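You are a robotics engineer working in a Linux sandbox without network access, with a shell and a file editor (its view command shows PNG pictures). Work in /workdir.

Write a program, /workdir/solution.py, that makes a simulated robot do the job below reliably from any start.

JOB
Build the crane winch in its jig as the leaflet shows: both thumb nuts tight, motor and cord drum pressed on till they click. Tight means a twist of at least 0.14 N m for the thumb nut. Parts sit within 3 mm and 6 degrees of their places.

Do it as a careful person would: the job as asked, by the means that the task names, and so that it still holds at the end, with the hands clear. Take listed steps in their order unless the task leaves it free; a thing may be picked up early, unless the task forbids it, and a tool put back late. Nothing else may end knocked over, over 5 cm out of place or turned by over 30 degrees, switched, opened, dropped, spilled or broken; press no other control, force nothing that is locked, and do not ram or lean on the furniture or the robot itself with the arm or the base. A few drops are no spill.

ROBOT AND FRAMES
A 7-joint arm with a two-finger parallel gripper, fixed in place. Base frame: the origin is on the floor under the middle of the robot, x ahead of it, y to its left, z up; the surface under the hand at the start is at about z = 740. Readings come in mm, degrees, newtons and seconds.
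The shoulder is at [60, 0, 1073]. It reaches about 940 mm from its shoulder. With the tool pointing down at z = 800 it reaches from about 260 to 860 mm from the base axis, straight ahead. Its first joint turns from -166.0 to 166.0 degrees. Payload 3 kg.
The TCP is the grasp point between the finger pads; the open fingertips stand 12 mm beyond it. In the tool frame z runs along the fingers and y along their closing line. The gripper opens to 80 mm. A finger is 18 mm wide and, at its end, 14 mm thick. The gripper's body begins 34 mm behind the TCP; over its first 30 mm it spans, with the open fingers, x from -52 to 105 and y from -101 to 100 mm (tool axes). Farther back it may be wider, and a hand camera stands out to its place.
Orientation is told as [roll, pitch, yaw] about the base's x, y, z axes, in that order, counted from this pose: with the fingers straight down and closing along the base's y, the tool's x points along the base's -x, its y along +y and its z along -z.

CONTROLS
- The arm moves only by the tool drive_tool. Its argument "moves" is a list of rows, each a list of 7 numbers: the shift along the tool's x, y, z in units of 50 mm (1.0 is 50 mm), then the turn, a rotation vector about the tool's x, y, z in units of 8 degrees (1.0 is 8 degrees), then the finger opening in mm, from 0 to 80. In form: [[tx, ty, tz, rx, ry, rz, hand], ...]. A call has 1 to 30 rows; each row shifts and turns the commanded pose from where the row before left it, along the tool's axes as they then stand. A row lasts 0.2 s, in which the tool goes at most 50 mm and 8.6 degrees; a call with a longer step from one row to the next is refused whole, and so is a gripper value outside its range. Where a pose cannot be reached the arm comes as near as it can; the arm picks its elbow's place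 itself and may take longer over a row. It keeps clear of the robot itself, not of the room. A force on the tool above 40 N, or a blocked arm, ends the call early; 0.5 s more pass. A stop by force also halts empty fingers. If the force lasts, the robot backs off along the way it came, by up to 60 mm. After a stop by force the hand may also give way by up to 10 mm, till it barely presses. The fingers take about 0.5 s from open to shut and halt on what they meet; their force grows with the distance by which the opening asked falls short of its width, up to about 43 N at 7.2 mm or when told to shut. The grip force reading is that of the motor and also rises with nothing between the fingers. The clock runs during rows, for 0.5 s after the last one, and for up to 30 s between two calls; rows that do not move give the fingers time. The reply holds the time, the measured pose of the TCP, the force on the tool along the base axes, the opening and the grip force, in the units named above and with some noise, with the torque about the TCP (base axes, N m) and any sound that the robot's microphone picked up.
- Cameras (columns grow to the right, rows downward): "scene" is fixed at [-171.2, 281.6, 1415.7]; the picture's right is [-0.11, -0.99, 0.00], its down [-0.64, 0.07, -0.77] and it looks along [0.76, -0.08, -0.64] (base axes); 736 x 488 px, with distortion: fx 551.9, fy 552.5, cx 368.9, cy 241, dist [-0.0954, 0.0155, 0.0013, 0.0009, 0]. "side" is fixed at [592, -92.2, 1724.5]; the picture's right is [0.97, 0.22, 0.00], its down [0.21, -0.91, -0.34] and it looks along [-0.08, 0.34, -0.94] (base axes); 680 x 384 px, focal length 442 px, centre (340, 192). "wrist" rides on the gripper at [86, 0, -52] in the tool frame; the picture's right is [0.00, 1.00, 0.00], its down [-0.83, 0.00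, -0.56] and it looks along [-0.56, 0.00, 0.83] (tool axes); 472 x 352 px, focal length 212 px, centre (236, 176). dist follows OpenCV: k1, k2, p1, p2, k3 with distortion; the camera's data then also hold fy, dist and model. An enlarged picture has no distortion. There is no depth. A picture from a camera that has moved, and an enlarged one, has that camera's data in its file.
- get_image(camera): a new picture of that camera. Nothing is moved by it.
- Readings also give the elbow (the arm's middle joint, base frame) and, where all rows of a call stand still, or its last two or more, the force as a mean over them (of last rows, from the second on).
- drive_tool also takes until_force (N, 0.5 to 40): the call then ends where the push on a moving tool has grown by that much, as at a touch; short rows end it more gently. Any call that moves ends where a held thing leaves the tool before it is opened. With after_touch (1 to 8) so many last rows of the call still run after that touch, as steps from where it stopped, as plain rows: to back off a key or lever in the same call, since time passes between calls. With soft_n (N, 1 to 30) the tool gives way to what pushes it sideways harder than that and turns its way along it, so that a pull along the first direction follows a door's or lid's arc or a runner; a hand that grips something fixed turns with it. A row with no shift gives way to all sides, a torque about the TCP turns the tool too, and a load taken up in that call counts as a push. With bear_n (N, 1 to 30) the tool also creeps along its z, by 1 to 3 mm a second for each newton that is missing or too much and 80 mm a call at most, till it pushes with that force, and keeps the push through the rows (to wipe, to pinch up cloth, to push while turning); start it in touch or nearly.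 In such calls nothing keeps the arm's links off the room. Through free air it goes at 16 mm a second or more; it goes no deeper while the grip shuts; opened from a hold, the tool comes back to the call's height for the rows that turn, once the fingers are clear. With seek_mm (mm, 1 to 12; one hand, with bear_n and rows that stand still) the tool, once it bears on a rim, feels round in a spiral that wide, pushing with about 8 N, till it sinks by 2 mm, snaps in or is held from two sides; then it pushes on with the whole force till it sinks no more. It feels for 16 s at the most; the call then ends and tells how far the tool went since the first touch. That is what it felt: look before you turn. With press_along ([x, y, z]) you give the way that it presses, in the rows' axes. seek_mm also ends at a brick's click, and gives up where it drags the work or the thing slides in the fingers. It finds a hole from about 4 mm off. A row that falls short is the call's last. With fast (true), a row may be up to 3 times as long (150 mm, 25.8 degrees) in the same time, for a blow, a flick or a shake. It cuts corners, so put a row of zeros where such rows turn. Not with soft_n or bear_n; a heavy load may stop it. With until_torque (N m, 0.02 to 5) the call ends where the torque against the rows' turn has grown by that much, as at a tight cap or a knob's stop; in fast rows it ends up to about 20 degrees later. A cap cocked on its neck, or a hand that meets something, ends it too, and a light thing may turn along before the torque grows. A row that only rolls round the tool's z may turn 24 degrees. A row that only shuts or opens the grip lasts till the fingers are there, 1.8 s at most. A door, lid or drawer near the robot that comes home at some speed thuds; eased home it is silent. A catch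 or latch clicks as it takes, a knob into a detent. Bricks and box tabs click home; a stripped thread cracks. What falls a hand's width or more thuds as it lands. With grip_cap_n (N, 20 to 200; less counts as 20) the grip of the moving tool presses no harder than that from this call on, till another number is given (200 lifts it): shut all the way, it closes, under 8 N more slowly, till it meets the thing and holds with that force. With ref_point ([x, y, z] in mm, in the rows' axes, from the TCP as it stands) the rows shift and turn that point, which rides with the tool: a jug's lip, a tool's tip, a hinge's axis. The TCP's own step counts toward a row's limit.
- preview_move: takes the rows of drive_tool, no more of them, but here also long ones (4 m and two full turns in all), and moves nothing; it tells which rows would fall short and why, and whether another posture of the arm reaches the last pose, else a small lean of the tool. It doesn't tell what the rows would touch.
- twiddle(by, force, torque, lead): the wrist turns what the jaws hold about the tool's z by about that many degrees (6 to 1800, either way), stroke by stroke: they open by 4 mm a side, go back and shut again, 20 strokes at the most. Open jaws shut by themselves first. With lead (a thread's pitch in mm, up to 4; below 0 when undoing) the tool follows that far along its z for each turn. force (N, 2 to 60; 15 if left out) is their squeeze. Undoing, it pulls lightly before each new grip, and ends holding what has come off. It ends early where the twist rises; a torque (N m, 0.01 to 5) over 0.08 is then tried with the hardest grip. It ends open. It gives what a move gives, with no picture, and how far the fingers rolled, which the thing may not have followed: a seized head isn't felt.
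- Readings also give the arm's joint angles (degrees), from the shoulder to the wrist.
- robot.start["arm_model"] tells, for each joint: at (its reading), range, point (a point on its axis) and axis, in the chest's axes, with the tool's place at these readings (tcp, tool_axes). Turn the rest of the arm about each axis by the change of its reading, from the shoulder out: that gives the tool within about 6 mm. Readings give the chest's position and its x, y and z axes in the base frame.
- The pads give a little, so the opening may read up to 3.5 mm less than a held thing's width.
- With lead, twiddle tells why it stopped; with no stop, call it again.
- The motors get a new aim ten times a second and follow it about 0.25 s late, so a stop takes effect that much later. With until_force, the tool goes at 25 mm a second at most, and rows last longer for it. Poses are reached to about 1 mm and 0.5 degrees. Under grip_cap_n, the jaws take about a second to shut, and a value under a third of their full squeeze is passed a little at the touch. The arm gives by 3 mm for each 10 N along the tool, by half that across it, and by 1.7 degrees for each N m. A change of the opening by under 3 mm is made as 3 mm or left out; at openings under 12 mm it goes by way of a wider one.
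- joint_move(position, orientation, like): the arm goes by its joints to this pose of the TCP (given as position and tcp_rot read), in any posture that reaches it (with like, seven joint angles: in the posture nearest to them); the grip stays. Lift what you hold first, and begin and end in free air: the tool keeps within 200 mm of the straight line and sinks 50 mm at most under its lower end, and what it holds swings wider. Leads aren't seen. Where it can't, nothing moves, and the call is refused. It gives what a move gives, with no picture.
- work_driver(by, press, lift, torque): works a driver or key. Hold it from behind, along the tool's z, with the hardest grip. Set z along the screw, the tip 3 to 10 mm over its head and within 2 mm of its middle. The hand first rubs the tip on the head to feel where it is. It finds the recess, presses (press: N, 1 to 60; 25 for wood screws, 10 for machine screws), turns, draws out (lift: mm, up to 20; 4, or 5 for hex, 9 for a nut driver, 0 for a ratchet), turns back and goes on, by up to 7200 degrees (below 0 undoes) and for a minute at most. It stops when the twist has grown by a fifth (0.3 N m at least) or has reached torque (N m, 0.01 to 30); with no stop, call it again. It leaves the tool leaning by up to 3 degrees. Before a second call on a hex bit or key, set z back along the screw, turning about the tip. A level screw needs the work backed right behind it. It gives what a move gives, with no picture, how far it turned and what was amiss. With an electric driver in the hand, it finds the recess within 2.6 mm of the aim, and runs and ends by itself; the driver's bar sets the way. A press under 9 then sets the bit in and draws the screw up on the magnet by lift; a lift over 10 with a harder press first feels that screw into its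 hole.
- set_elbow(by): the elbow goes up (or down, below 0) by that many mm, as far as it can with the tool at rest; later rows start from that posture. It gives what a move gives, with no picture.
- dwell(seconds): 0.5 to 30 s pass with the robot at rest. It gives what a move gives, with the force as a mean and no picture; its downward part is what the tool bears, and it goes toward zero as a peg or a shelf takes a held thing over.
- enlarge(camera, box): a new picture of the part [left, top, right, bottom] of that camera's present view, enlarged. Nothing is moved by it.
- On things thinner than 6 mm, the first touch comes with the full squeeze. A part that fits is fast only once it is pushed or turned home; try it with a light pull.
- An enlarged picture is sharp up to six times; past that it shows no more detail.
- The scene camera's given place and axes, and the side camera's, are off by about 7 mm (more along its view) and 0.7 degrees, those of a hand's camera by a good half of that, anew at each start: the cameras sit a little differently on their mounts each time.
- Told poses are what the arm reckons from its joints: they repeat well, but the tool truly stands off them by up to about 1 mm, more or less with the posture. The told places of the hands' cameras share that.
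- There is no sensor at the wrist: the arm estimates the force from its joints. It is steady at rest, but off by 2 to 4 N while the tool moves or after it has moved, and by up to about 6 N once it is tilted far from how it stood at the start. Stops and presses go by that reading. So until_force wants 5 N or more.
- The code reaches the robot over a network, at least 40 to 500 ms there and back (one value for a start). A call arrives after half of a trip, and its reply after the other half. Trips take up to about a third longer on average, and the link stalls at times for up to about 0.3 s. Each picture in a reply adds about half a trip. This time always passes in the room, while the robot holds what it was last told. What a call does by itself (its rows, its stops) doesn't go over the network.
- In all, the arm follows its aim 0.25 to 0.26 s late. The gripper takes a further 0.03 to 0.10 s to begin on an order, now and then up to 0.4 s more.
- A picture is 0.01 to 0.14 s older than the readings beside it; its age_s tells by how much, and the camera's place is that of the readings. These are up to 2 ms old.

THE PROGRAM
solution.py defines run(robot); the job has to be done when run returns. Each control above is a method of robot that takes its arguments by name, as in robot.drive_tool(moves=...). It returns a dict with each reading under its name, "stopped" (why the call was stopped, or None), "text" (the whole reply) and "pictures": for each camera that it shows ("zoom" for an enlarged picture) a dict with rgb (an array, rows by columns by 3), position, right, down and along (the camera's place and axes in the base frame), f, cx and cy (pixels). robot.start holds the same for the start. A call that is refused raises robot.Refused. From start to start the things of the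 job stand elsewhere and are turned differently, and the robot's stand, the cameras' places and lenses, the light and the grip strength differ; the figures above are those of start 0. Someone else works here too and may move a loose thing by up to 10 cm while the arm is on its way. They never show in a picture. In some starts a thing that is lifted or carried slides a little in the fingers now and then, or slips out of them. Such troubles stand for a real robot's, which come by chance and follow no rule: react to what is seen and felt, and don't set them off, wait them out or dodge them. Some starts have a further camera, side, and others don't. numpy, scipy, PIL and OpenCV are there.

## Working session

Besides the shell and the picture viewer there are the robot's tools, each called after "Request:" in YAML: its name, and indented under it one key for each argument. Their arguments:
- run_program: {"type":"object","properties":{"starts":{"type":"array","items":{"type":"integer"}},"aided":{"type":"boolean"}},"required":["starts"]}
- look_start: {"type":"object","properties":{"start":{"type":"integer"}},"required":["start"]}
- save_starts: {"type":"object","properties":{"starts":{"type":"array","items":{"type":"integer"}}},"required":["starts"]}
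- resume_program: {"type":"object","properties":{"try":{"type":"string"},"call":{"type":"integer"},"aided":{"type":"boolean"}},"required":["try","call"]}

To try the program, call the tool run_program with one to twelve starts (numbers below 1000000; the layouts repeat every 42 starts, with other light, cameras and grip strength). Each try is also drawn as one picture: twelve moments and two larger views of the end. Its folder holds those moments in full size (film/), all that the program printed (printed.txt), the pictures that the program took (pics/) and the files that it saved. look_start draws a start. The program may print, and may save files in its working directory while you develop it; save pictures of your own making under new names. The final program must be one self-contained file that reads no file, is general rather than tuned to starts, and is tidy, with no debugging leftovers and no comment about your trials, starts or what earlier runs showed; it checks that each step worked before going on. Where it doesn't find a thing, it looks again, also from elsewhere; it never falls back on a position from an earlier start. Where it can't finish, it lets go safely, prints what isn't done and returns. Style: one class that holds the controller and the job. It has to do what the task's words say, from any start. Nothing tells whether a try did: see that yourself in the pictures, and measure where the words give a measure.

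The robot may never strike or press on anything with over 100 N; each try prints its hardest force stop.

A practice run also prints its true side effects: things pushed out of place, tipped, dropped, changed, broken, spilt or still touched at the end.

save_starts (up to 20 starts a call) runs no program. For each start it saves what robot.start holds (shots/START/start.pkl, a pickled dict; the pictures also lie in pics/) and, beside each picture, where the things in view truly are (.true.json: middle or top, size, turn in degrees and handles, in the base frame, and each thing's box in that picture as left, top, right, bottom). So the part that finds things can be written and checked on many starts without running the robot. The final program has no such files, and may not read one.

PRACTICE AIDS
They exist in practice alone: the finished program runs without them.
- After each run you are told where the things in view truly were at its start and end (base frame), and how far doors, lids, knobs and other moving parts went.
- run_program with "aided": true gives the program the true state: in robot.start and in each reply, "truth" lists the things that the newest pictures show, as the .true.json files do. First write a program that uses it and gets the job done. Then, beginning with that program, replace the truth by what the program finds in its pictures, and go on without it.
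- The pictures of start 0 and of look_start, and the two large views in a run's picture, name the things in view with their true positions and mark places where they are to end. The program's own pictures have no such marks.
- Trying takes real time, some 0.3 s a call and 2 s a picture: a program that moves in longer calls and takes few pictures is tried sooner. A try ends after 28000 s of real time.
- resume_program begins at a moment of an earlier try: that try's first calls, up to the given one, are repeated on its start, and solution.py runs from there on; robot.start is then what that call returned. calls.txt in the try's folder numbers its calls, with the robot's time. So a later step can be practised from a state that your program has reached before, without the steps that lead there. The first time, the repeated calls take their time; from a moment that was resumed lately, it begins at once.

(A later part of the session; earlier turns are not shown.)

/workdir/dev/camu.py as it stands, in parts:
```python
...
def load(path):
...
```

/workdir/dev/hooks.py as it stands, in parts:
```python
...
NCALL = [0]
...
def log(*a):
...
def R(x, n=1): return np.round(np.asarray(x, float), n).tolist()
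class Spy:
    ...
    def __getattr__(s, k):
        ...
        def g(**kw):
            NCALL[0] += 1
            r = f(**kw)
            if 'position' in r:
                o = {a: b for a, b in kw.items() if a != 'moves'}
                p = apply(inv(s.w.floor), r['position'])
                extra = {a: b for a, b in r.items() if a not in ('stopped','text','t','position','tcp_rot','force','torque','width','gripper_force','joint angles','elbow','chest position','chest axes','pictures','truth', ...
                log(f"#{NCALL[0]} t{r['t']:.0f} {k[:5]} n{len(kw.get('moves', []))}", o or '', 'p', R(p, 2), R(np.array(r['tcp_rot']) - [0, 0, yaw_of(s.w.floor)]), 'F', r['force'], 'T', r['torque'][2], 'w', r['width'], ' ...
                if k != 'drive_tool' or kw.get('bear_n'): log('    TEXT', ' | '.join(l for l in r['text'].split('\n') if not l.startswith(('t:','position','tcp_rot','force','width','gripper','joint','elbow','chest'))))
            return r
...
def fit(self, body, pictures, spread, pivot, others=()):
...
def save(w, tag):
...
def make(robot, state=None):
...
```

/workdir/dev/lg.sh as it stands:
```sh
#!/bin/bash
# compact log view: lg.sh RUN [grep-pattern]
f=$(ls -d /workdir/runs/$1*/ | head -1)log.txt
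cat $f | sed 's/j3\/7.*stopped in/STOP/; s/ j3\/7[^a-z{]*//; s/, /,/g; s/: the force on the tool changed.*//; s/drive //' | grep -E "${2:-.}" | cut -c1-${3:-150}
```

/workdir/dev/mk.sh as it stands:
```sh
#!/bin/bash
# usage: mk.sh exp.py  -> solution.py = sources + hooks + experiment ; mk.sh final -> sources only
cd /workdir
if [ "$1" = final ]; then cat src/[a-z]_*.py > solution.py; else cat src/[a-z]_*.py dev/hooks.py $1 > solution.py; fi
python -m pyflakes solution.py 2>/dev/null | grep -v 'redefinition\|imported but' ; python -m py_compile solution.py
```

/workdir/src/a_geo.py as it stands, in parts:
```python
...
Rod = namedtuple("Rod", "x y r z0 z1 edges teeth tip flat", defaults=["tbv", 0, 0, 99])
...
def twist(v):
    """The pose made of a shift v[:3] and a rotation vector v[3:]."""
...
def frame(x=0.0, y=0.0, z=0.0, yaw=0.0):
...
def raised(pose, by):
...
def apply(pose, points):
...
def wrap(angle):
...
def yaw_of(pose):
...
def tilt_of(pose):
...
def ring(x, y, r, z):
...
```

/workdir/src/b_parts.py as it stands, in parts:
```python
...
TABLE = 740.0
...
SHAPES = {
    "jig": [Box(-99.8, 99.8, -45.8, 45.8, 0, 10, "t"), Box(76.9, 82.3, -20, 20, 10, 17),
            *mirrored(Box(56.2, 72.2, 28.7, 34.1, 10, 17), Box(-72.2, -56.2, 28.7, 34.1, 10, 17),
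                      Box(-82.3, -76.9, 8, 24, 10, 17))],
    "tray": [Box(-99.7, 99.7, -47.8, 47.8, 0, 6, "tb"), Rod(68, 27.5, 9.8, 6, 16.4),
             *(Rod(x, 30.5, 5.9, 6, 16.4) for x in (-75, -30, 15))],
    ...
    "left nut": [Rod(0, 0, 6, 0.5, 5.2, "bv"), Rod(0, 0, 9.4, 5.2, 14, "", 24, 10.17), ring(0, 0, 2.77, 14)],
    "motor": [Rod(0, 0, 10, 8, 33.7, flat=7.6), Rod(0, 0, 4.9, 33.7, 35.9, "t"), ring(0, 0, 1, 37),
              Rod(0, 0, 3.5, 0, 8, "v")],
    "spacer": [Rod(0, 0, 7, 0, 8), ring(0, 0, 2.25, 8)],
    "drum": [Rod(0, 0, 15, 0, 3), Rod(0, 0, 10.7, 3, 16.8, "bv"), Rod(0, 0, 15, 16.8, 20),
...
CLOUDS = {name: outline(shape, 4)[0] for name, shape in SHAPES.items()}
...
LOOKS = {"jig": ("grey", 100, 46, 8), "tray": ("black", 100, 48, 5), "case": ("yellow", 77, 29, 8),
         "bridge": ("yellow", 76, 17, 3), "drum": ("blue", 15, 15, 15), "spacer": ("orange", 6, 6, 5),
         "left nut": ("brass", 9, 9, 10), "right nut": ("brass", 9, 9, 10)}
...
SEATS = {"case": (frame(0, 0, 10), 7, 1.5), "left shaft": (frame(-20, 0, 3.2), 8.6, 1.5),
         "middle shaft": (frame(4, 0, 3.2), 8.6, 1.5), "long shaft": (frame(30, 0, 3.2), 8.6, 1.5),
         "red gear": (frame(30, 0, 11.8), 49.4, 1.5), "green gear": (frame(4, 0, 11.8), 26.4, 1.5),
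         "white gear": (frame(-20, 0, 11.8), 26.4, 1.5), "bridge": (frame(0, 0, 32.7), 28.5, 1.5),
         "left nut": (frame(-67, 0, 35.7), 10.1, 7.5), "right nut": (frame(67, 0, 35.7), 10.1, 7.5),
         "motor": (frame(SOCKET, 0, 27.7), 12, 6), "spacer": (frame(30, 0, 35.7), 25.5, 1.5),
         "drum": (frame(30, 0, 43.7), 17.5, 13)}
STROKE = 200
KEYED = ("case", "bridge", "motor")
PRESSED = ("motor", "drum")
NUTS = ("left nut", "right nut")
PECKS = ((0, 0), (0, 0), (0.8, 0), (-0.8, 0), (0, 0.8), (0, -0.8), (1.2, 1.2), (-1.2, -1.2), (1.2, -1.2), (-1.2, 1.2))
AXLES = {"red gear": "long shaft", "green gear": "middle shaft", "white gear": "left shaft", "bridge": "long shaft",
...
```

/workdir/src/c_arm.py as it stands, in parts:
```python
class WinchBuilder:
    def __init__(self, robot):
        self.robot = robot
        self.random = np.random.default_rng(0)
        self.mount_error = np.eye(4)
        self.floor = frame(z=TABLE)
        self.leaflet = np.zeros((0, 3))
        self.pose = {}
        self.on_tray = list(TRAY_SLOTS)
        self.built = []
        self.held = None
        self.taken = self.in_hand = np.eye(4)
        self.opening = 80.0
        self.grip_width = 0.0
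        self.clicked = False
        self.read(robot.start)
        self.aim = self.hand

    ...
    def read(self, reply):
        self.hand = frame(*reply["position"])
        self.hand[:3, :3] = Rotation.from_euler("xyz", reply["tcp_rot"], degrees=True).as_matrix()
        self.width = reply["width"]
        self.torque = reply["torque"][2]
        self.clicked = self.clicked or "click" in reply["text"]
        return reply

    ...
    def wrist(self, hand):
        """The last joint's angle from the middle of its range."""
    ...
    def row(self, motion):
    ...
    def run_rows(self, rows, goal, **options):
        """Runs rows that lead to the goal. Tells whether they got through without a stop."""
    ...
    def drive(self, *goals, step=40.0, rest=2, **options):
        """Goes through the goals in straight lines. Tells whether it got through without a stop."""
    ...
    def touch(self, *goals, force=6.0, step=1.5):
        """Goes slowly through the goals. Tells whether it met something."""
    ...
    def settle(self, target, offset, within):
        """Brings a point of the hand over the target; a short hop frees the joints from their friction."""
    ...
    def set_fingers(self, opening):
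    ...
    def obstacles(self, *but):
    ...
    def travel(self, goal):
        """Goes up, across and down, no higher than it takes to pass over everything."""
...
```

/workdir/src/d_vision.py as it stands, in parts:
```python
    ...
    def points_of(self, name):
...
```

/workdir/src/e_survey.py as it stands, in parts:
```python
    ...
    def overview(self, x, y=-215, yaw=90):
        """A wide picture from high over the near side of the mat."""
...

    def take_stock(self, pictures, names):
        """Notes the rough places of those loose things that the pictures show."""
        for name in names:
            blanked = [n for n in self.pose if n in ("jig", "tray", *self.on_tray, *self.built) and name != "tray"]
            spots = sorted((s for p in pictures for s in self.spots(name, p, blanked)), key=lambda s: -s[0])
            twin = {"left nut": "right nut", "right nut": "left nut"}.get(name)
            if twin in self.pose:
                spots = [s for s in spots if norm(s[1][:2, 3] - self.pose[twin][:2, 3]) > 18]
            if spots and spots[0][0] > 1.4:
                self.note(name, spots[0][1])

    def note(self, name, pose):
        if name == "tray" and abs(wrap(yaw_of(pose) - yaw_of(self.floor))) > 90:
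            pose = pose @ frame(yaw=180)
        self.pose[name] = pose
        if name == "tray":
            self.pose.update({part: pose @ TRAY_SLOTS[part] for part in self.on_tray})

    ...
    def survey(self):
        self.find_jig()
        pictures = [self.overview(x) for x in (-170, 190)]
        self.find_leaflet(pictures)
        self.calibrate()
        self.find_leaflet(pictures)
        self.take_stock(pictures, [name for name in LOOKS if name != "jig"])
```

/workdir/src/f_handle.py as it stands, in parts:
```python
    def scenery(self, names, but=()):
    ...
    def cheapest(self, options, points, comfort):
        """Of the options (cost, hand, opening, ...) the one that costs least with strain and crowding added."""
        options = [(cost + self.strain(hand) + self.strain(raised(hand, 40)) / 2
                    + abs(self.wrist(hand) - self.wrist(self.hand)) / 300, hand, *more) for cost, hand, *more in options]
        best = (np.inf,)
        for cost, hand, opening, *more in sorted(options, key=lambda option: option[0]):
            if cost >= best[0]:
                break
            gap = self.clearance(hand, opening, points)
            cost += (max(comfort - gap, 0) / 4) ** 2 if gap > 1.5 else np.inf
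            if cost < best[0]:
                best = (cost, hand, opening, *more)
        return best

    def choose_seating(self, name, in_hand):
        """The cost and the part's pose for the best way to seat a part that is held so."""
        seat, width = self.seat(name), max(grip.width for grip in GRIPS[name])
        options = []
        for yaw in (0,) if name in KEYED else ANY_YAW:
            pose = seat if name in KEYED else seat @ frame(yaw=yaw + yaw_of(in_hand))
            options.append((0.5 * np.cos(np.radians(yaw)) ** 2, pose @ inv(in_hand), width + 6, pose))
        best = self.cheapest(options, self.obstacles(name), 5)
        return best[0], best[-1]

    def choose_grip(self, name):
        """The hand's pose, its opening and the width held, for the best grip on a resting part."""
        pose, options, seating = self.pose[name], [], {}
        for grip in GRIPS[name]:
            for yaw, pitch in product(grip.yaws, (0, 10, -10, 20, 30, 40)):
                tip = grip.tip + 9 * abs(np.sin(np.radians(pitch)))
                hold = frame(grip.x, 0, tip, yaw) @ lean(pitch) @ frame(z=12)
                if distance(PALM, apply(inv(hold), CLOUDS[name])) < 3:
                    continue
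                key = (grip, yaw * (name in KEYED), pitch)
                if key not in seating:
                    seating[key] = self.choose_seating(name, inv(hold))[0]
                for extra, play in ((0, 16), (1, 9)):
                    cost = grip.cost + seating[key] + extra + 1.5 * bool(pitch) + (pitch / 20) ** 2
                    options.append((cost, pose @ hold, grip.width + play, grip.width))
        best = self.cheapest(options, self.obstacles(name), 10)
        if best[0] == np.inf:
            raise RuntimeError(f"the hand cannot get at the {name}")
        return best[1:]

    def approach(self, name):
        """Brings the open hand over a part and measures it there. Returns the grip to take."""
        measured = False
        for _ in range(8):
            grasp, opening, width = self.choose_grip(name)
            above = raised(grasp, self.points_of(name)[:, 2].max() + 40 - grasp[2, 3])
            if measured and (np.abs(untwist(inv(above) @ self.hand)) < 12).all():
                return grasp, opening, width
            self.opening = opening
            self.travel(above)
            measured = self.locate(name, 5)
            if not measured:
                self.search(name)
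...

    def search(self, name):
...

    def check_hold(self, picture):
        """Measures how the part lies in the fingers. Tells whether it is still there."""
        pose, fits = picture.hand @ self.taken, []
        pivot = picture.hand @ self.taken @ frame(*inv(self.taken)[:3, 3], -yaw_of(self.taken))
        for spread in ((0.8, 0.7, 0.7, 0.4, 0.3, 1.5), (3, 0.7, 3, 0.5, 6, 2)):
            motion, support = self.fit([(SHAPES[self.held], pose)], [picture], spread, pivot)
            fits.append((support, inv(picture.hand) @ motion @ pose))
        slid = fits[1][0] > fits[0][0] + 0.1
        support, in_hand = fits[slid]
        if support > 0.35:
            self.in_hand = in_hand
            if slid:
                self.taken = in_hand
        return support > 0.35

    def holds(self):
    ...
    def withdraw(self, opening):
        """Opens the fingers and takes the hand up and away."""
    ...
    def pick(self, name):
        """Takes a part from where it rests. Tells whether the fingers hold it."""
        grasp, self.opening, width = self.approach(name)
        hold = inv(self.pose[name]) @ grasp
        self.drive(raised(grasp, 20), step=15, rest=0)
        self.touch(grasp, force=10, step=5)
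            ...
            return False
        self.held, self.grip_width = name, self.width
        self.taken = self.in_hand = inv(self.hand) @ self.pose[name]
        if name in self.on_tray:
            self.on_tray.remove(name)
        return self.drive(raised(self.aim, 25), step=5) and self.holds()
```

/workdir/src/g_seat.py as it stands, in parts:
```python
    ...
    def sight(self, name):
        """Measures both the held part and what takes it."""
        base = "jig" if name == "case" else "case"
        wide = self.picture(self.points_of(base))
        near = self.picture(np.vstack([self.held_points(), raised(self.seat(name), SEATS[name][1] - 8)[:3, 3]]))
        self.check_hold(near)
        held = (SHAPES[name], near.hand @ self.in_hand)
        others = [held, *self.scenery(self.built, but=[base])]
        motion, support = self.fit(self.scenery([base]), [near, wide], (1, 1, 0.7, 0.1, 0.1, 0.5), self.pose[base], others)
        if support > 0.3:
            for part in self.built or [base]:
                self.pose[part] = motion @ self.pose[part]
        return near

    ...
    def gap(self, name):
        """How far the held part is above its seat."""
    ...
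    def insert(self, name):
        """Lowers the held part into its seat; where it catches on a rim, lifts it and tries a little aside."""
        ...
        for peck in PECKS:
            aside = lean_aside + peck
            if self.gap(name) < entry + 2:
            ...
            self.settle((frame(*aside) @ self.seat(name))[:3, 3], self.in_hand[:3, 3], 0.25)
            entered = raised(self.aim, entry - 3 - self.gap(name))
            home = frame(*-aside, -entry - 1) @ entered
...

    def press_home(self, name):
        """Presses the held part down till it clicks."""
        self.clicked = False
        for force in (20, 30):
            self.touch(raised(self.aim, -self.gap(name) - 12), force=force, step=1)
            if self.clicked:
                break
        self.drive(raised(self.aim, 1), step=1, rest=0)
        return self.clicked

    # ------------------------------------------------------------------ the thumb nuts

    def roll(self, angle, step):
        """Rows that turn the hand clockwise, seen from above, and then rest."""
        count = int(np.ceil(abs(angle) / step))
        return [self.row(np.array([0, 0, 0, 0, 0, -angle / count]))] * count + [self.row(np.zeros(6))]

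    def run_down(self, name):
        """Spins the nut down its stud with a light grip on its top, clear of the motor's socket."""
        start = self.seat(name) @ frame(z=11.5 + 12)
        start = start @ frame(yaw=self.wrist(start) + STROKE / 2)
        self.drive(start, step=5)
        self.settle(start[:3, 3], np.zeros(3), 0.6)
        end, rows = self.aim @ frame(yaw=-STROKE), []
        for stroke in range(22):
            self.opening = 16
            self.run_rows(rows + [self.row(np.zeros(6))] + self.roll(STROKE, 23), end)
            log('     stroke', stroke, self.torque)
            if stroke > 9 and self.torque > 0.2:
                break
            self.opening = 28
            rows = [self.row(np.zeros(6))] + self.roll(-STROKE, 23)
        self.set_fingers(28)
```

View /workdir/dev/m1.png

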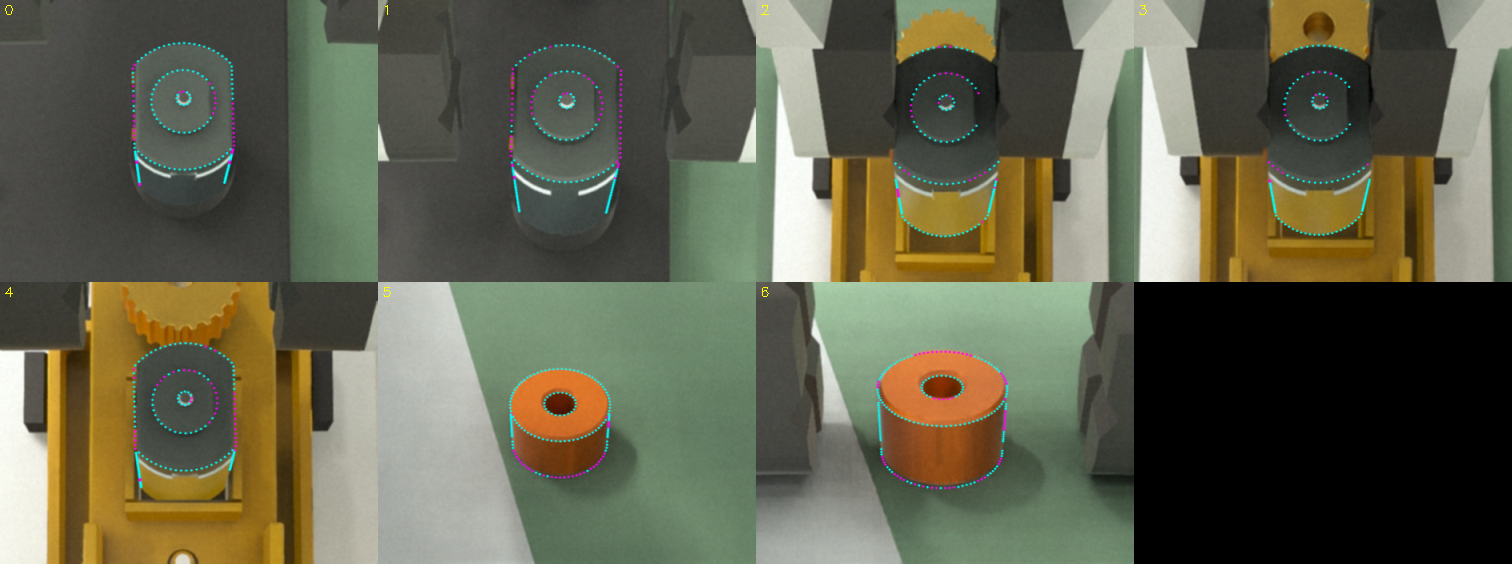

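```bash
cd /workdir; python - <<'EOF'
p='src/b_parts.py'; s=open(p).read()
s=s.replace('Rod(0, 0, 10, 8, 33.7, flat=7.6), Rod(0, 0, 4.9, 33.7, 35.9, "t"), ring(0, 0, 1, 37)','Rod(0, 0, 10, 8, 33.2, flat=7.7), Rod(0, 0, 4.9, 33.2, 35.4, "t"), ring(0, 0, 1, 36.7)')
s=s.replace('[Rod(0, 0, 7, 0, 8), ring(0, 0, 2.25, 8)]','[Rod(0, 0, 7, 0.2, 7.9), ring(0, 0, 2.25, 7.9)]')
s=s.replace('STROKE = 200\n','STROKE = 200\nPITCH = 0.8\nTIGHT = 0.14\n')
open(p,'w').write(s)

p='src/c_arm.py'; s=open(p).read()
s=s.replace('''        self.clicked = self.clicked or "click" in reply["text"]
''','''        self.clicked |= any(sound in str(reply.get("heard")) for sound in ("click", "snap"))
''')
open(p,'w').write(s)

p='src/e_survey.py'; s=open(p).read()
a=s.index('    def take_stock'); b=s.index('    def note(')
s=s[:a]+'''    def take_stock(self, pictures):
        """Notes the rough places of the loose things that the pictures show, and returns their names."""
        seen = []
        for name in LOOKS:
            if name in ("jig", self.held, *self.built):
                continue
            blanked = [n for n in self.pose if n in ("jig", "tray", *self.on_tray, *self.built) and name != "tray"]
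            spots = sorted((s for p in pictures for s in self.spots(name, p, blanked)), key=lambda s: -s[0])
            if name == NUTS[1] and NUTS[0] in seen:
                spots = [s for s in spots if norm(s[1][:2, 3] - self.pose[NUTS[0]][:2, 3]) > 18]
            if spots and spots[0][0] > 1.4:
                self.note(name, spots[0][1])
                seen.append(name)
        return seen

'''+s[b:]
s=s.replace('self.take_stock(pictures, [name for name in LOOKS if name != "jig"])','self.take_stock(pictures)')
s+='''    def search(self, name):
        """Looks for a thing that is not at its noted place: first about there, then all over the mat."""
        wanted = "tray" if name in self.on_tray else name
        views = [(-170, -215), (190, -215), (0, -215), (-280, -120), (280, -120), (0, -330)]
        if wanted in self.pose:
            views.insert(0, apply(inv(self.floor), self.pose[wanted][:3, 3])[:2] - (0, 110))
        self.opening = 80
        for x, y in views:
            if wanted in self.take_stock([self.overview(x, min(y, -100))]):
                return
        raise RuntimeError(f"the {name} was not found")

'''
open(p,'w').write(s)

p='src/f_handle.py'; s=open(p).read()
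a=s.index('    def search('); b=s.index('    def check_hold')
s=s[:a]+s[b:]
s=s.replace('''            cost += (max(comfort - gap, 0) / 4) ** 2 if gap > 1.5 else np.inf
''','''            cost += (max(comfort - gap, 0) / 4) ** 2 + 100 * max(1.5 - gap, 0)
''')
s=s.replace('''        best = self.cheapest(options, self.obstacles(name), 5)
        return best[0], best[-1]
''','''        best = self.cheapest(options, self.obstacles(name), 5)
        return best[0], best[-1] if best[0] < np.inf else seat
''')
s=s.replace('if best[0] == np.inf:','if best[0] > 150:')
s=s.replace('''        measured = False
        for _ in range(8):
''','''        if name not in self.pose:
            self.search(name)
        measured = False
        for _ in range(8):
''')
s=s.replace('self.held, self.grip_width = name, self.width','self.held, self.grip_width, self.clicked = name, self.width, False')
open(p,'w').write(s)

p='src/g_seat.py'; s=open(p).read()
s=s.replace('''        base = "jig" if name == "case" else "case"
        wide = self.picture(self.points_of(base))
''','''        base = [part for part in ("case", "bridge") if part in self.built] or ["jig"]
        wide = self.picture(self.points_of(base[0]))
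''')
s=s.replace('''        others = [held, *self.scenery(self.built, but=[base])]
        motion, support = self.fit(self.scenery([base]), [near, wide], (1, 1, 0.7, 0.1, 0.1, 0.5), self.pose[base], others)
        if support > 0.3:
            for part in self.built or [base]:
''','''        others = [held, *self.scenery(self.built, but=base)]
        spread = (0.8, 0.8, 0.6, 0.1, 0.1, 0.5)
        motion, support = self.fit(self.scenery(base), [near, wide], spread, self.pose[base[0]], others)
        if support > 0.3:
            for part in self.built or base:
''')
s=s[:s.index('    def press_home')]
s+='''    def press_home(self, name):
        """Presses the held part down till it clicks."""
        for force in (15, 22, 30):
            if not self.clicked:
                self.touch(raised(self.aim, -self.gap(name) - 14), force=force, step=1.5)
        return self.clicked

    def seated(self, name):
        """Looks whether a part that was let go sits in its place."""
        pose, seat = self.pose[name], self.seat(name)
        pose[2, 3] = seat[2, 3]
        spread = (0.7, 0.7, 1.5, 0.7, 0.7, 0.7 if name in KEYED else 4)
        picture = self.picture(self.points_of(name))
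        motion, support = self.fit([(SHAPES[name], pose)], [picture], spread, pose, self.scenery(self.built))
        pose = motion @ pose
        self.pose[name] = seat if name == "bridge" else pose
        return support > 0.3 and norm(pose[:3, 3] - seat[:3, 3]) < 3 and tilt_of(pose) < 5

    # ------------------------------------------------------------------ the thumb nuts

    def roll(self, angle, step=23):
        """Rows that turn the hand clockwise, seen from above, and then rest."""
        count = int(np.ceil(abs(angle) / step))
        return [self.row(np.array([0, 0, 0, 0, 0, -angle / count]))] * count + [self.row(np.zeros(6))]

    def run_down(self, axis, strokes):
        """Spins a nut down its stud with a light grip on its top, so that the fingers pass over the socket."""
        start = axis @ frame(z=23.5, yaw=self.wrist(axis) + STROKE / 2)
        self.drive(raised(self.aim, max(start[2, 3] - self.aim[2, 3], 0)), raised(start, 3), start, step=5)
        self.settle(start[:3, 3], np.zeros(3), 0.6)
        for _ in range(strokes):
            start, rows = self.aim, []
            for self.opening, angle in ((16, STROKE), (28, -STROKE)):
                rows += [self.row(np.zeros(6))] + self.roll(angle)
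            if not self.run_rows(rows, start) or self.width < 24:
                return

    def mean_torque(self):
        """Turns the hand on in small steps; a single reading of the torque is too rough."""
        readings = []
        for _ in range(6):
            self.run_rows(self.roll(5, 5), self.aim @ frame(yaw=-5))
            readings.append(self.torque)
        return np.mean(readings)

    def nip_up(self, axis):
        """Turns a nut on with the hardest grip, in short strokes beside the socket. Returns its twist."""
        start = min((axis @ frame(z=19, yaw=yaw + 15) for yaw in (0, 180)), key=lambda hand: abs(self.wrist(hand)))
        self.drive(raised(start, 4.5), start, step=5)
        idle = self.mean_torque()
        for measured in (False, False, True):
            self.drive(start)
            self.set_fingers(0)
            if self.width < 16:
                raise RuntimeError("a thumb nut is not on its stud")
            if measured:
                loaded = self.mean_torque()
            else:
                self.run_rows(self.roll(30, 5), self.aim @ frame(yaw=-30))
            self.set_fingers(28)
        log('   NIP', R(idle, 2), R(loaded, 2))
        return loaded - idle

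    def tighten(self, name):
        """Screws down the nut that was set on its stud. Tells whether it is tight."""
        axis = self.seat(name)
        axis[:2, 3] = self.pose[name][:2, 3]
        strokes = round((self.pose[name][2, 3] - axis[2, 3]) / PITCH * 360 / STROKE)
        for strokes in (strokes, 3, 3, 6, 6):
            self.run_down(axis, strokes)
            if self.nip_up(axis) > TIGHT:
                return True
        return False

'''
open(p,'w').write(s)
EOF
cat > src/h_job.py <<'EOF'
    # ------------------------------------------------------------------ the job

    def put_down(self):
        """Sets the held part down on the mat, where the case lay at first."""
        name = self.held
        if self.holds():
            goal = self.spare @ frame(yaw=yaw_of(self.hand @ self.in_hand) - yaw_of(self.spare)) @ inv(self.in_hand)
            self.drive(raised(self.aim, 65), step=8)
            self.travel(raised(goal, 15))
            self.touch(raised(goal, -5), step=3)
        self.pose[name] = self.hand @ self.in_hand
        self.withdraw(max(self.width, self.grip_width) + 8)

    def mount(self, name):
        """One go at a step of the leaflet. Tells whether the part is in its place."""
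        if not (self.pick(name) and self.insert(name) and (name not in PRESSED or self.press_home(name))):
            if self.held:
                self.put_down()
            self.search(name)
            return False
        self.pose[name], self.held = self.hand @ self.in_hand, None
        if name in NUTS:
            self.set_fingers(28)
            if not self.tighten(name):
                raise RuntimeError(f"the {name} does not get tight")
        self.withdraw(self.grip_width + 9)
        return self.seated(name)

    def build(self):
        try:
            self.survey()
            for name in SEATS:
                if not any(self.mount(name) for _ in range(5)):
                    raise RuntimeError(f"the {name} does not go into its place")
                self.built.append(name)
            print("The winch is built.")
        except (RuntimeError, self.robot.Refused) as trouble:
            print(f"Stopped: {trouble}. Not done: {', '.join(name for name in SEATS if name not in self.built)}.")
            if self.held:
                self.put_down()
        self.withdraw(max(self.width, 40))

EOF
cat > src/z_run.py <<'EOF'

def run(robot):
    WinchBuilder(robot).build()
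EOF
python - <<'EOF'
p='/workdir/src/f_handle.py'; s=open(p).read()
s=s.replace('''        if name in self.on_tray:
            self.on_tray.remove(name)
''','''        if name in self.on_tray:
            self.on_tray.remove(name)
        if name == "case":
            self.spare = self.pose[name]
''')
open(p,'w').write(s)
p='/workdir/src/c_arm.py'; s=open(p).read()
s=s.replace("self.floor = frame(z=TABLE)\n","self.floor = self.spare = frame(z=TABLE)\n")
open(p,'w').write(s)
p='/workdir/dev/hooks.py'; s=open(p).read()
s=s.replace("'pictures','truth',","'pictures','truth',").replace("""(r['stopped'] or '')[:70], extra or '')""","""(r['stopped'] or '')[:70], {a: str(b)[:60] for a, b in extra.items() if not a.startswith('stopped in')} or '')""")
s+='''
def traced(fn):
    f = getattr(WinchBuilder, fn)
    def g(self, *a, **k):
        log(f'>> {fn}', *[x for x in a if isinstance(x, str)])
        out = f(self, *a, **k)
        log(f'<< {fn}', *[x for x in a if isinstance(x, str)], out if isinstance(out, (bool, np.bool_, float, list)) else '', f'gap {self.gap(a[0]):.1f}' if fn in ('insert', 'press_home') else '')
        if fn == 'mount' and out: self.built.append(a[0]); save(self, a[0]); self.built.pop()
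        if fn == 'survey': save(self, 'survey')
        return out
    setattr(WinchBuilder, fn, g)
for fn in ('survey', 'mount', 'pick', 'insert', 'press_home', 'seated', 'search', 'put_down', 'take_stock', 'tighten'): traced(fn)
_picture = WinchBuilder.picture
def picture(self, points=None):
    p = _picture(self, points)
    if points is None:
        pickle.dump((tuple(p._replace(image=cv2.imencode('.png', np.clip(p.image + .5, 0, 255).astype('u1'))[1])), self.mount_error, self.floor, self.pose), open(f'o{NCALL[0]:03d}.pkl', 'wb'))
    return p
WinchBuilder.picture = picture
def quick_nuts():
    def tighten(self, name): return True
    WinchBuilder.tighten = tighten
    _s = WinchBuilder.seated
    WinchBuilder.seated = lambda self, name: True if name in NUTS else _s(self, name)
def finish(w):
    """the job from a saved state on"""
    w.survey = lambda: None
    _m = w.mount
    done = list(w.built)
    def mount(name):
        if name in done: w.built.remove(name); return True
        return _m(name)
    w.mount = mount
    w.build()
'''
open(p,'w').write(s)
EOF
sed -i 's/cat src\/\[a-z\]_\*.py dev\/hooks.py/cat src\/[a-y]_*.py dev\/hooks.py/' dev/mk.sh
cat > dev/x.py <<'EOF'
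def run(robot):
    w=make(robot,'021_start7/state_motor.pkl'); NCALL[0]=333
    w.pose['bridge']=w.seat('bridge')
    finish(w)
EOF
dev/mk.sh dev/x.py
```

```text
(no output)
```

Request:
resume_program:
  try: "021_start7"
  call: 333

```text
start 7: the program crashed; ended at 894 s after 50 calls; force stops 0; side effects: none; picture: runs/022_start7/film.png
truly, at the start (base frame, mm): winch case middle [85.0, 537.0, 763.0], turned -27.0 degrees; long shaft middle [493.0, 589.0, 775.0], turned -168.0 degrees; short shaft middle [537.0, 598.0, 763.0], turned -168.0 degrees; short shaft middle [581.0, 608.0, 763.0], turned -168.0 degrees; red gear middle [577.0, 556.0, 756.0], turned -168.0 degrees; green gear middle [641.0, 569.0, 756.0], turned -168.0 degrees; white gear middle [514.0, 542.0, 756.0], turned -168.0 degrees; bridge plate middle [91.0, 356.0, 746.0], turned 17.0 degrees; spacer middle [261.0, 286.0, 744.0], turned 25.0 degrees; thumb nut middle [397.0, 415.0, 747.0], turned -114.0 degrees; thumb nut middle [387.0, 294.0, 747.0], turned -129.0 degrees; winch motor middle [634.0, 616.0, 766.0], turned 12.0 degrees; cord drum middle [303.0, 378.0, 752.0], turned -99.0 degrees; centre column middle [-200.0, 517.0, 801.0], turned 0.0 degrees; top knob middle [-215.0, 362.0, 755.0], turned 0.0 degrees; collar middle [-205.0, 432.0, 744.0], turned 180.0 degrees
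truly, at the end (base frame, mm): winch case middle [325.0, 517.0, 773.0], turned 0.0 degrees; long shaft middle [361.0, 517.0, 782.0], turned -167.0 degrees; short shaft middle [334.0, 517.0, 770.0], turned -146.0 degrees; red gear middle [361.0, 517.0, 772.0], turned -149.0 degrees; green gear middle [334.0, 517.0, 772.0], turned 149.0 degrees; white gear middle [310.0, 517.0, 772.0], turned -149.0 degrees; bridge plate middle [331.0, 517.0, 789.0], turned 0.0 degrees; spacer middle [361.0, 517.0, 790.0], turned 25.0 degrees; thumb nut middle [397.0, 517.0, 793.0], turned 146.0 degrees; winch motor middle [290.0, 518.0, 796.0], turned 0.0 degrees; cord drum middle [303.0, 378.0, 752.0], turned -99.0 degrees; gear stand middle [572.0, 577.0, 749.0], turned 12.0 degrees; leaflet middle [219.0, 773.0, 873.0], turned -1.0 degrees
Traceback (most recent call last):
  File "solution.py", line 1108, in run
    finish(w)
    ~~~~~~^^^
  File "solution.py", line 1104, in finish
    w.build()
    ~~~~~~~^^
  File "solution.py", line 1007, in build
    if not any(self.mount(name) for _ in range(5)):
           ~~~^^^^^^^^^^^^^^^^^^^^^^^^^^^^^^^^^^^^
  File "solution.py", line 1007, in <genexpr>
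    if not any(self.mount(name) for _ in range(5)):
               ~~~~~~~~~~^^^^^^
  File "solution.py", line 1102, in mount
    return _m(name)
  File "solution.py", line 1078, in g
    if fn == 'mount' and out: self.built.append(a[0]); save(self, a[0]); self.built.pop()
                                                       ~~~~^^^^^^^^^^^^
  File "solution.py", line 1064, in save
    pickle.dump({k: v for k, v in w.__dict__.items() if k not in ('robot', 'reply')}, open(f'state_{tag.replace(" ", "_")}.pkl', 'wb'))
    ~~~~~~~~~~~^^^^^^^^^^^^^^^^^^^^^^^^^^^^^^^^^^^^^^^^^^^^^^^^^^^^^^^^^^^^^^^^^^^^^^^^^^^^^^^^^^^^^^^^^^^^^^^^^^^^^^^^^^^^^^^^^^^^^^^^
AttributeError: Can't get local object 'finish.<locals>.<lambda>'
```

```bash
cd /workdir; dev/lg.sh 022 '.' 170 | head -120
```

```text
>> mount spacer
>> pick spacer
#334 t826 n10  p [-67.36,-228.98,46.9] [-0.1,-0.2,164.9] F [0.9,-0.9,1.6] T 0.16 w 29.9 g 0.0
   fit1 spacer q=0.78 d [0.83,-1.0,0.32,-0.0,0.0,0.0] at [-67.17,-231.0,0.32] 0.0 tilt 0.0
#336 t828 n1  p [-67.45,-230.38,34.1] [0.0,-0.2,164.9] F [0.8,-0.7,1.2] T 0.1 w 29.9 g 0.1
#337 t829 n5 {'until_force': 10} p [-67.35,-230.58,14.3] [-0.1,-0.2,164.9] F [0.6,0.1,0.8] T 0.33 w 29.9 g 0.1
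   fit2 spacer q=0.63 d [-0.01,0.19,0.01,-0.0,0.0,0.0] at [-67.18,-230.81,0.33] 0.0 tilt 0.0
#339 t831 n3  p [-67.35,-230.58,14.3] [-0.1,-0.2,164.9] F [0.7,0.1,0.8] T 0.33 w 12.7 g 43.4
#340 t833 n7  p [-67.35,-230.88,38.9] [-0.1,-0.2,164.9] F [0.8,-0.3,1.2] T 0.11 w 12.7 g 43.4
<< pick spacer True 
>> insert spacer
#341 t837 n17  p [30.15,0.59,121.7] [0.0,-0.6,165.3] F [0.8,-0.9,0.4] T 0.12 w 12.7 g 43.3
   fit3 spacer q=0.65 d [0.37,-0.49,0.32,0.0,-0.03,0.0] at [29.98,0.93,108.05] 0.4 tilt 0.4
   fit4 spacer q=0.69 d [1.94,-0.52,-0.18,-0.01,2.28,0.01] at [29.01,1.22,107.58] 0.4 tilt 1.9
   fit5 case+bridge q=0.71 d [0.53,0.21,0.03,-0.04,-0.0,-0.19] at [0.07,0.77,9.88] 0.1 tilt 0.1
   fit6 long shaft q=0.82 d [-0.0,0.01,0.0,0.12,-0.21,-0.0] at [30.08,0.81,13.01] 0.1 tilt 0.1
#344 t840 n8  p [29.95,0.59,86.1] [0.0,-0.6,165.3] F [0.8,-0.6,1.0] T 0.5 w 12.7 g 42.7
   fit7 spacer q=0.44 d [0.29,-0.46,0.34,-0.02,-0.03,0.01] at [29.85,0.88,72.47] 0.4 tilt 0.4
   fit8 spacer q=0.75 d [2.7,-0.56,-1.31,-0.03,-1.85,0.01] at [27.1,1.71,70.84] 0.4 tilt 2.3
   fit9 case+bridge q=0.74 d [0.04,0.11,-0.3,-0.03,0.02,0.0] at [0.12,0.88,9.58] 0.1 tilt 0.2
#347 t843 n7  p [31.85,0.19,88.1] [0.0,1.5,165.3] F [0.1,-1.1,1.9] T 0.23 w 12.7 g 43.2
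#348 t845 n7  p [32.35,-0.51,87.5] [0.0,1.5,165.3] F [-0.1,-1.0,1.7] T 0.26 w 12.7 g 43.0
#349 t847 n7  p [32.05,-0.01,87.6] [0.0,1.5,165.3] F [0.5,-2.0,1.3] T 0.1 w 12.7 g 43.4
#350 t849 n6 {'until_force': 6.0} p [32.55,0.09,85.2] [-0.1,1.5,165.3] F [0.1,-0.8,5.5] T 0.25 w 12.7 g 43.2
#351 t850 n16 {'until_force': 6} p [32.75,0.89,85.1] [-0.1,1.5,165.3] F [0.1,-0.6,2.7] T 0.07 w 12.7 g 42.8 STOP row 4
#352 t852 n16 {'until_force': 9} p [32.75,-0.11,85.3] [-0.2,1.5,164.8] F [0.9,-0.6,2.7] T 0.28 w 12.7 g 43.1 STOP row 5
#353 t854 n16 {'until_force': 12} p [33.05,0.4,85.2] [0.1,1.2,164.8] F [1.0,-0.2,1.9] T 0.15 w 12.7 g 43.1 STOP row 6
#354 t854 n2  p [32.75,-0.91,91.3] [0.2,1.2,164.8] F [0.7,-1.2,0.9] T -0.01 w 12.7 g 43.1
#355 t856 n3  p [32.25,-1.61,88.2] [0.5,1.6,165.3] F [0.5,-0.4,1.6] T 0.27 w 12.7 g 43.5
   fit10 spacer q=0.69 d [0.08,-0.12,-0.01,-0.0,-0.01,-0.02] at [29.89,-0.63,72.82] 0.4 tilt 0.6
   fit11 spacer q=0.69 d [0.27,-0.12,-0.22,0.0,-0.41,-0.04] at [29.6,-0.55,72.63] 0.4 tilt 0.7
   fit12 case+bridge q=0.70 d [0.02,-0.09,0.06,0.0,0.01,-0.03] at [0.14,0.79,9.64] 0.0 tilt 0.2
#358 t858 n7  p [32.45,0.09,88.0] [0.5,1.6,165.3] F [0.6,-0.4,1.7] T 0.1 w 12.7 g 42.4
#359 t860 n7  p [32.05,-0.31,88.0] [0.5,1.6,165.3] F [1.4,-1.1,2.2] T 0.18 w 12.7 g 42.8
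#360 t862 n6 {'until_force': 6.0} p [32.35,0.39,85.1] [0.4,1.6,165.3] F [-0.2,-1.1,5.0] T 0.05 w 12.7 g 42.9
#361 t864 n16 {'until_force': 6} p [32.45,0.19,85.2] [0.2,1.6,165.3] F [1.3,-0.4,2.6] T 0.16 w 12.7 g 43.4 STOP row 4
#362 t865 n17 {'until_force': 9} p [33.34,1.7,85.3] [0.2,1.6,165.3] F [2.0,-1.5,2.4] T 0.07 w 12.7 g 42.7 STOP row 5
#363 t867 n17 {'until_force': 12} p [32.15,0.89,85.3] [-0.1,1.7,164.8] F [1.3,-1.0,3.4] T 0.07 w 12.7 g 43.2 STOP row 6
#364 t868 n2  p [31.55,-0.21,91.3] [-0.1,1.7,164.8] F [0.7,-0.9,0.1] T 0.06 w 12.7 g 43.2
#365 t869 n3  p [33.05,-1.6,88.3] [0.3,1.4,164.8] F [0.7,-1.4,0.5] T 0.06 w 12.7 g 43.2
   fit13 spacer q=0.77 d [0.17,-0.09,0.0,0.03,-0.03,-0.01] at [30.57,-0.55,72.95] -0.1 tilt 0.5
   fit14 spacer q=0.74 d [0.41,-0.1,-0.23,0.04,-0.41,-0.03] at [30.24,-0.45,72.73] -0.1 tilt 0.8
   fit15 case+bridge q=0.69 d [-0.11,0.07,0.09,-0.04,-0.0,0.08] at [0.03,0.86,9.73] 0.1 tilt 0.2
#368 t872 n7  p [33.25,-0.1,88.3] [0.3,1.4,164.8] F [0.5,-1.1,1.5] T 0.32 w 12.7 g 42.7
#369 t874 n7 {'until_force': 6.0} p [33.25,0.6,85.0] [0.2,1.4,164.8] F [1.9,-0.7,5.6] T 0.21 w 12.7 g 43.0
#370 t875 n16 {'until_force': 6} p [32.85,0.8,85.1] [0.1,1.4,164.8] F [1.2,-0.4,3.2] T 0.23 w 12.7 g 42.6 STOP row 4
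#371 t877 n17 {'until_force': 9} p [32.74,1.69,85.2] [-0.1,1.5,165.3] F [1.1,-0.8,2.7] T 0.2 w 12.7 g 43.4 STOP row 5
#372 t879 n17 {'until_force': 12} p [32.45,0.89,85.1] [0.2,1.6,164.8] F [0.8,-0.4,2.3] T -0.02 w 12.7 g 42.8 STOP row 6
#373 t880 n2  p [31.75,0.39,91.6] [0.3,1.6,164.8] F [0.6,-1.6,1.3] T -0.08 w 12.7 g 43.2
#374 t881 n3  p [31.35,-0.11,88.4] [0.2,1.6,165.3] F [-0.5,-0.8,0.1] T -0.06 w 12.7 g 43.1
   fit16 spacer q=0.73 d [0.09,0.08,0.11,0.04,-0.03,0.02] at [28.94,0.75,73.14] 0.4 tilt 0.3
   fit17 spacer q=0.73 d [0.23,0.07,-0.05,0.05,-0.34,0.02] at [28.73,0.81,73.0] 0.4 tilt 0.5
   fit18 case+bridge q=0.75 d [0.17,-0.03,0.51,0.0,0.05,-0.11] at [0.2,0.83,10.23] -0.0 tilt 0.2
#377 t884 n7  p [31.65,-0.91,88.0] [0.2,1.6,165.3] F [1.5,-1.7,0.9] T 0.21 w 12.7 g 43.1
#378 t886 n7  p [31.65,0.09,87.8] [0.2,1.6,165.3] F [0.1,-1.7,0.5] T 0.27 w 12.7 g 43.6
#379 t887 n6 {'until_force': 6.0} p [31.65,0.19,84.4] [0.2,1.6,165.3] F [0.4,-1.0,0.4] T 0.31 w 12.7 g 42.8
#380 t891 n16 {'until_force': 6} p [32.35,0.39,61.0] [0.2,1.6,165.3] F [1.8,-1.2,1.1] T 0.23 w 12.7 g 43.4 STOP row 16
<< insert spacer True gap -0.1
#381 t893 n3  p [32.45,0.39,60.9] [0.2,1.6,165.3] F [2.2,-0.9,0.4] T 0.23 w 21.6 g 0.0
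#382 t894 n5  p [32.45,-0.21,106.1] [0.3,1.6,165.3] F [0.7,0.1,0.4] T 0.1 w 21.6 g 0.1
>> seated spacer
   fit19 spacer q=0.67 d [0.53,-0.39,-0.91,-0.11,0.2,0.0] at [30.47,0.86,44.91] 0.4 tilt 0.5
<< seated spacer True 
<< mount spacer True 
```

```bash
cd /workdir; python dev/mont.py dev/m1.png 3 1.0 runs/022*/f00{2,3,4,7,8}.jpg runs/022*/f019.jpg
```

```text
(no output)
```

View /workdir/dev/m1.png

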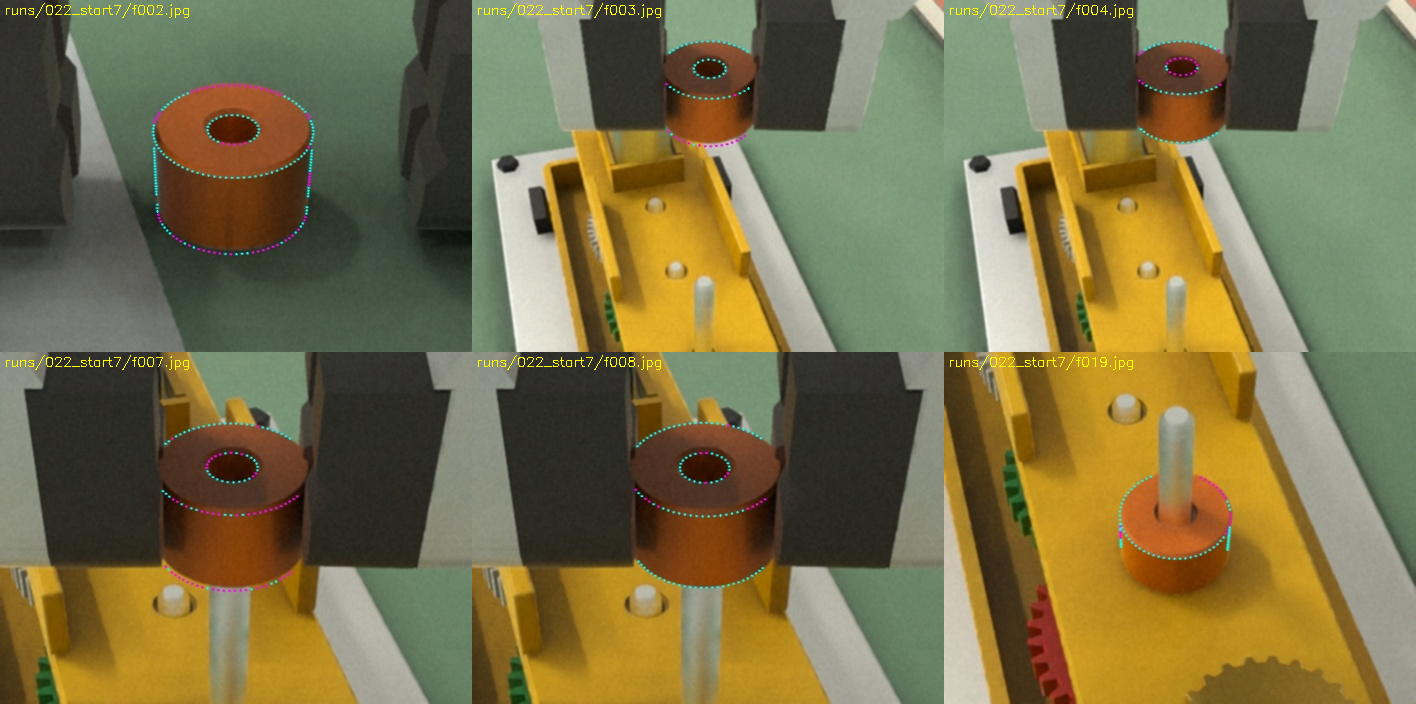

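```bash
cd /workdir; python -c "
import json
d=json.load(open('shots/0/pics/000_scene.true.json')); print(d.keys())
for t in d['things'][:20]: print(t)
"; python - <<'EOF'
import pickle
d=pickle.load(open('/workdir/shots/0/start.pkl','rb')); print(d.keys())
EOF
```

```text
dict_keys(['time_s', 'things'])
{'name': 'winch case', 'centre': [340.0, 385.0, 763.0], 'size': [162.0, 56.0, 46.0], 'yaw': 116.0, 'tilt': 0, 'foot_top_z': [740.0, 786.0], 'box': [208, 340, 317, 418]}
{'name': 'long shaft', 'centre': [783.0, 181.0, 775.0], 'size': [4.0, 4.0, 58.0], 'yaw': 134.0, 'tilt': 0, 'foot_top_z': [746.0, 804.0], 'box': [366, 173, 369, 192]}
{'name': 'red gear', 'centre': [799.0, 93.0, 756.0], 'size': [39.0, 39.0, 20.0], 'yaw': 134.0, 'tilt': 0, 'foot_top_z': [746.0, 766.0], 'box': [398, 180, 417, 193]}
{'name': 'green gear', 'centre': [844.0, 46.0, 756.0], 'size': [35.0, 35.0, 20.0], 'yaw': 134.0, 'tilt': 0, 'foot_top_z': [746.0, 766.0], 'box': [428, 167, 434, 177]}
{'name': 'white gear', 'centre': [754.0, 140.0, 756.0], 'size': [35.0, 35.0, 20.0], 'yaw': 134.0, 'tilt': 0, 'foot_top_z': [746.0, 766.0], 'box': [380, 190, 398, 204]}
{'name': 'bridge plate', 'centre': [484.0, 154.0, 746.0], 'size': [152.0, 34.0, 13.0], 'yaw': -24.0, 'tilt': 0, 'foot_top_z': [740.0, 753.0], 'box': [382, 265, 423, 331]}
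{'name': 'spacer', 'centre': [459.0, 289.0, 744.0], 'size': [14.0, 14.0, 8.0], 'yaw': -106.0, 'tilt': 0, 'foot_top_z': [740.0, 748.0], 'box': [321, 309, 330, 318]}
{'name': 'thumb nut', 'centre': [523.0, 337.0, 747.0], 'size': [20.0, 20.0, 14.0], 'yaw': -116.0, 'tilt': 0, 'foot_top_z': [740.0, 754.0], 'box': [289, 281, 301, 293]}
{'name': 'thumb nut', 'centre': [394.0, 102.0, 747.0], 'size': [20.0, 20.0, 14.0], 'yaw': -180.0, 'tilt': 0, 'foot_top_z': [740.0, 754.0], 'box': [439, 323, 452, 336]}
{'name': 'winch motor', 'centre': [880.0, 76.0, 766.0], 'size': [20.0, 15.0, 37.0], 'yaw': -46.0, 'tilt': 0, 'foot_top_z': [748.0, 785.0], 'box': [404, 159, 412, 167]}
{'name': 'cord drum', 'centre': [504.0, 5.0, 752.0], 'size': [30.0, 30.0, 24.0], 'yaw': 17.0, 'tilt': 0, 'foot_top_z': [740.0, 764.0], 'box': [476, 267, 494, 287]}
dict_keys(['stopped', 'text', 't', 'position', 'tcp_rot', 'force', 'torque', 'width', 'gripper_force', 'joint angles', 'elbow', 'chest position', 'chest axes', 'pictures', 'arm_model'])
```

```bash
cd /workdir; python - <<'EOF'
p='src/f_handle.py'; s=open(p).read()
s=s.replace("((0.8, 0.7, 0.7, 0.4, 0.3, 1.5), (3, 0.7, 3, 0.5, 6, 2))","((0.3, 0.7, 0.7, 0.4, 0.3, 1.5), (0.05, 0.7, 3, 0.5, 6, 2))")
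open(p,'w').write(s)
p='src/b_parts.py'; s=open(p).read()
s=s.replace("PECKS = ((0, 0), (0, 0), (0.8, 0), (-0.8, 0), (0, 0.8), (0, -0.8), (1.2, 1.2), (-1.2, -1.2), (1.2, -1.2), (-1.2, 1.2))",
"PECKS = ((0, 0), (0.9, 0), (-0.9, 0), (0, 0.9), (0, -0.9), (0, 0), (1.9, 0), (-1.9, 0), (1.1, 1.2), (-1.1, -1.2),\n         (1.1, -1.2), (-1.1, 1.2), (3, 0), (-3, 0))")
open(p,'w').write(s)
p='src/g_seat.py'; s=open(p).read()
s=s.replace("aside = lean_aside + peck","aside = lean_aside + apply(frame(yaw=yaw_of(self.aim)), (*peck, 0))[:2]")
a=s.index("            entered = raised("); b=s.index("        return False\n\n    def press_home")
s=s[:a]+'''            self.touch(raised(self.aim, entry - 5 - self.gap(name)), step=1.2)
            if self.gap(name) > max(entry - 2.5, rest):
                continue
            home = frame(*-aside, -self.gap(name) - 4) @ self.aim
            for force in (6, 9, 12):
                self.touch(raised(home, self.aim[2, 3] - home[2, 3] - 2), home, force=force, step=2.5)
                if self.gap(name) < rest:
                    return self.holds()
'''+s[b:]
open(p,'w').write(s)
p='dev/hooks.py'; s=open(p).read()
s=s.replace("if k not in ('robot', 'reply')}","if k not in ('robot', 'reply', 'survey', 'mount')}")
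s=s.replace('''            return r
        return g
''','''            if r.get('heard'): log('    HEARD', r['heard'])
            if 'truth' in r and 'pictures' in r and r['pictures']:
                w = s.w; now = {}
                for t in r['truth']:
                    c = np.array(t['centre'], float)
                    if w.held and TRUE[w.held] == t['name'] and norm(c - w.hand[:3, 3]) < 45:
                        mid = (CLOUDS[w.held].min(0) + CLOUDS[w.held].max(0)) / 2
                        log('    TRUE in hand', R(apply(inv(w.hand), c)), 'tilt', t['tilt'], 'mine', R(apply(w.in_hand, mid)), 'tilt', R(tilt_of(w.hand @ w.in_hand)))
                        continue
                    old = SEEN.setdefault(t['name'], [])
                    key = np.r_[c, t['tilt'] / 3]
                    if all(norm(key - o) > 3 for o in old):
                        old.append(key)
                        if len(old) > (2 if t['name'] in ('thumb nut', 'short shaft') else 1): log('    TRUE moved', t['name'], R(apply(inv(w.floor), c)), 'yaw', R(wrap(t['yaw'] - yaw_of(w.floor))), 'tilt', t['tilt'])
            return r
        return g
SEEN = {}
TRUE = {'case': 'winch case', 'bridge': 'bridge plate', 'left shaft': 'short shaft', 'middle shaft': 'short shaft', 'left nut': 'thumb nut', 'right nut': 'thumb nut', 'motor': 'winch motor', 'drum': 'cord drum', **{k: k for k in ('long shaft', 'red gear', 'green gear', 'white gear', 'spacer')}}
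''')
open(p,'w').write(s)
EOF
cat > dev/whole.py <<'EOF'
def run(robot):
    make(robot).build()
EOF
cat > dev/quick.py <<'EOF'
def run(robot):
    quick_nuts()
    make(robot).build()
EOF
dev/mk.sh dev/quick.py
```

```text
(no output)
```

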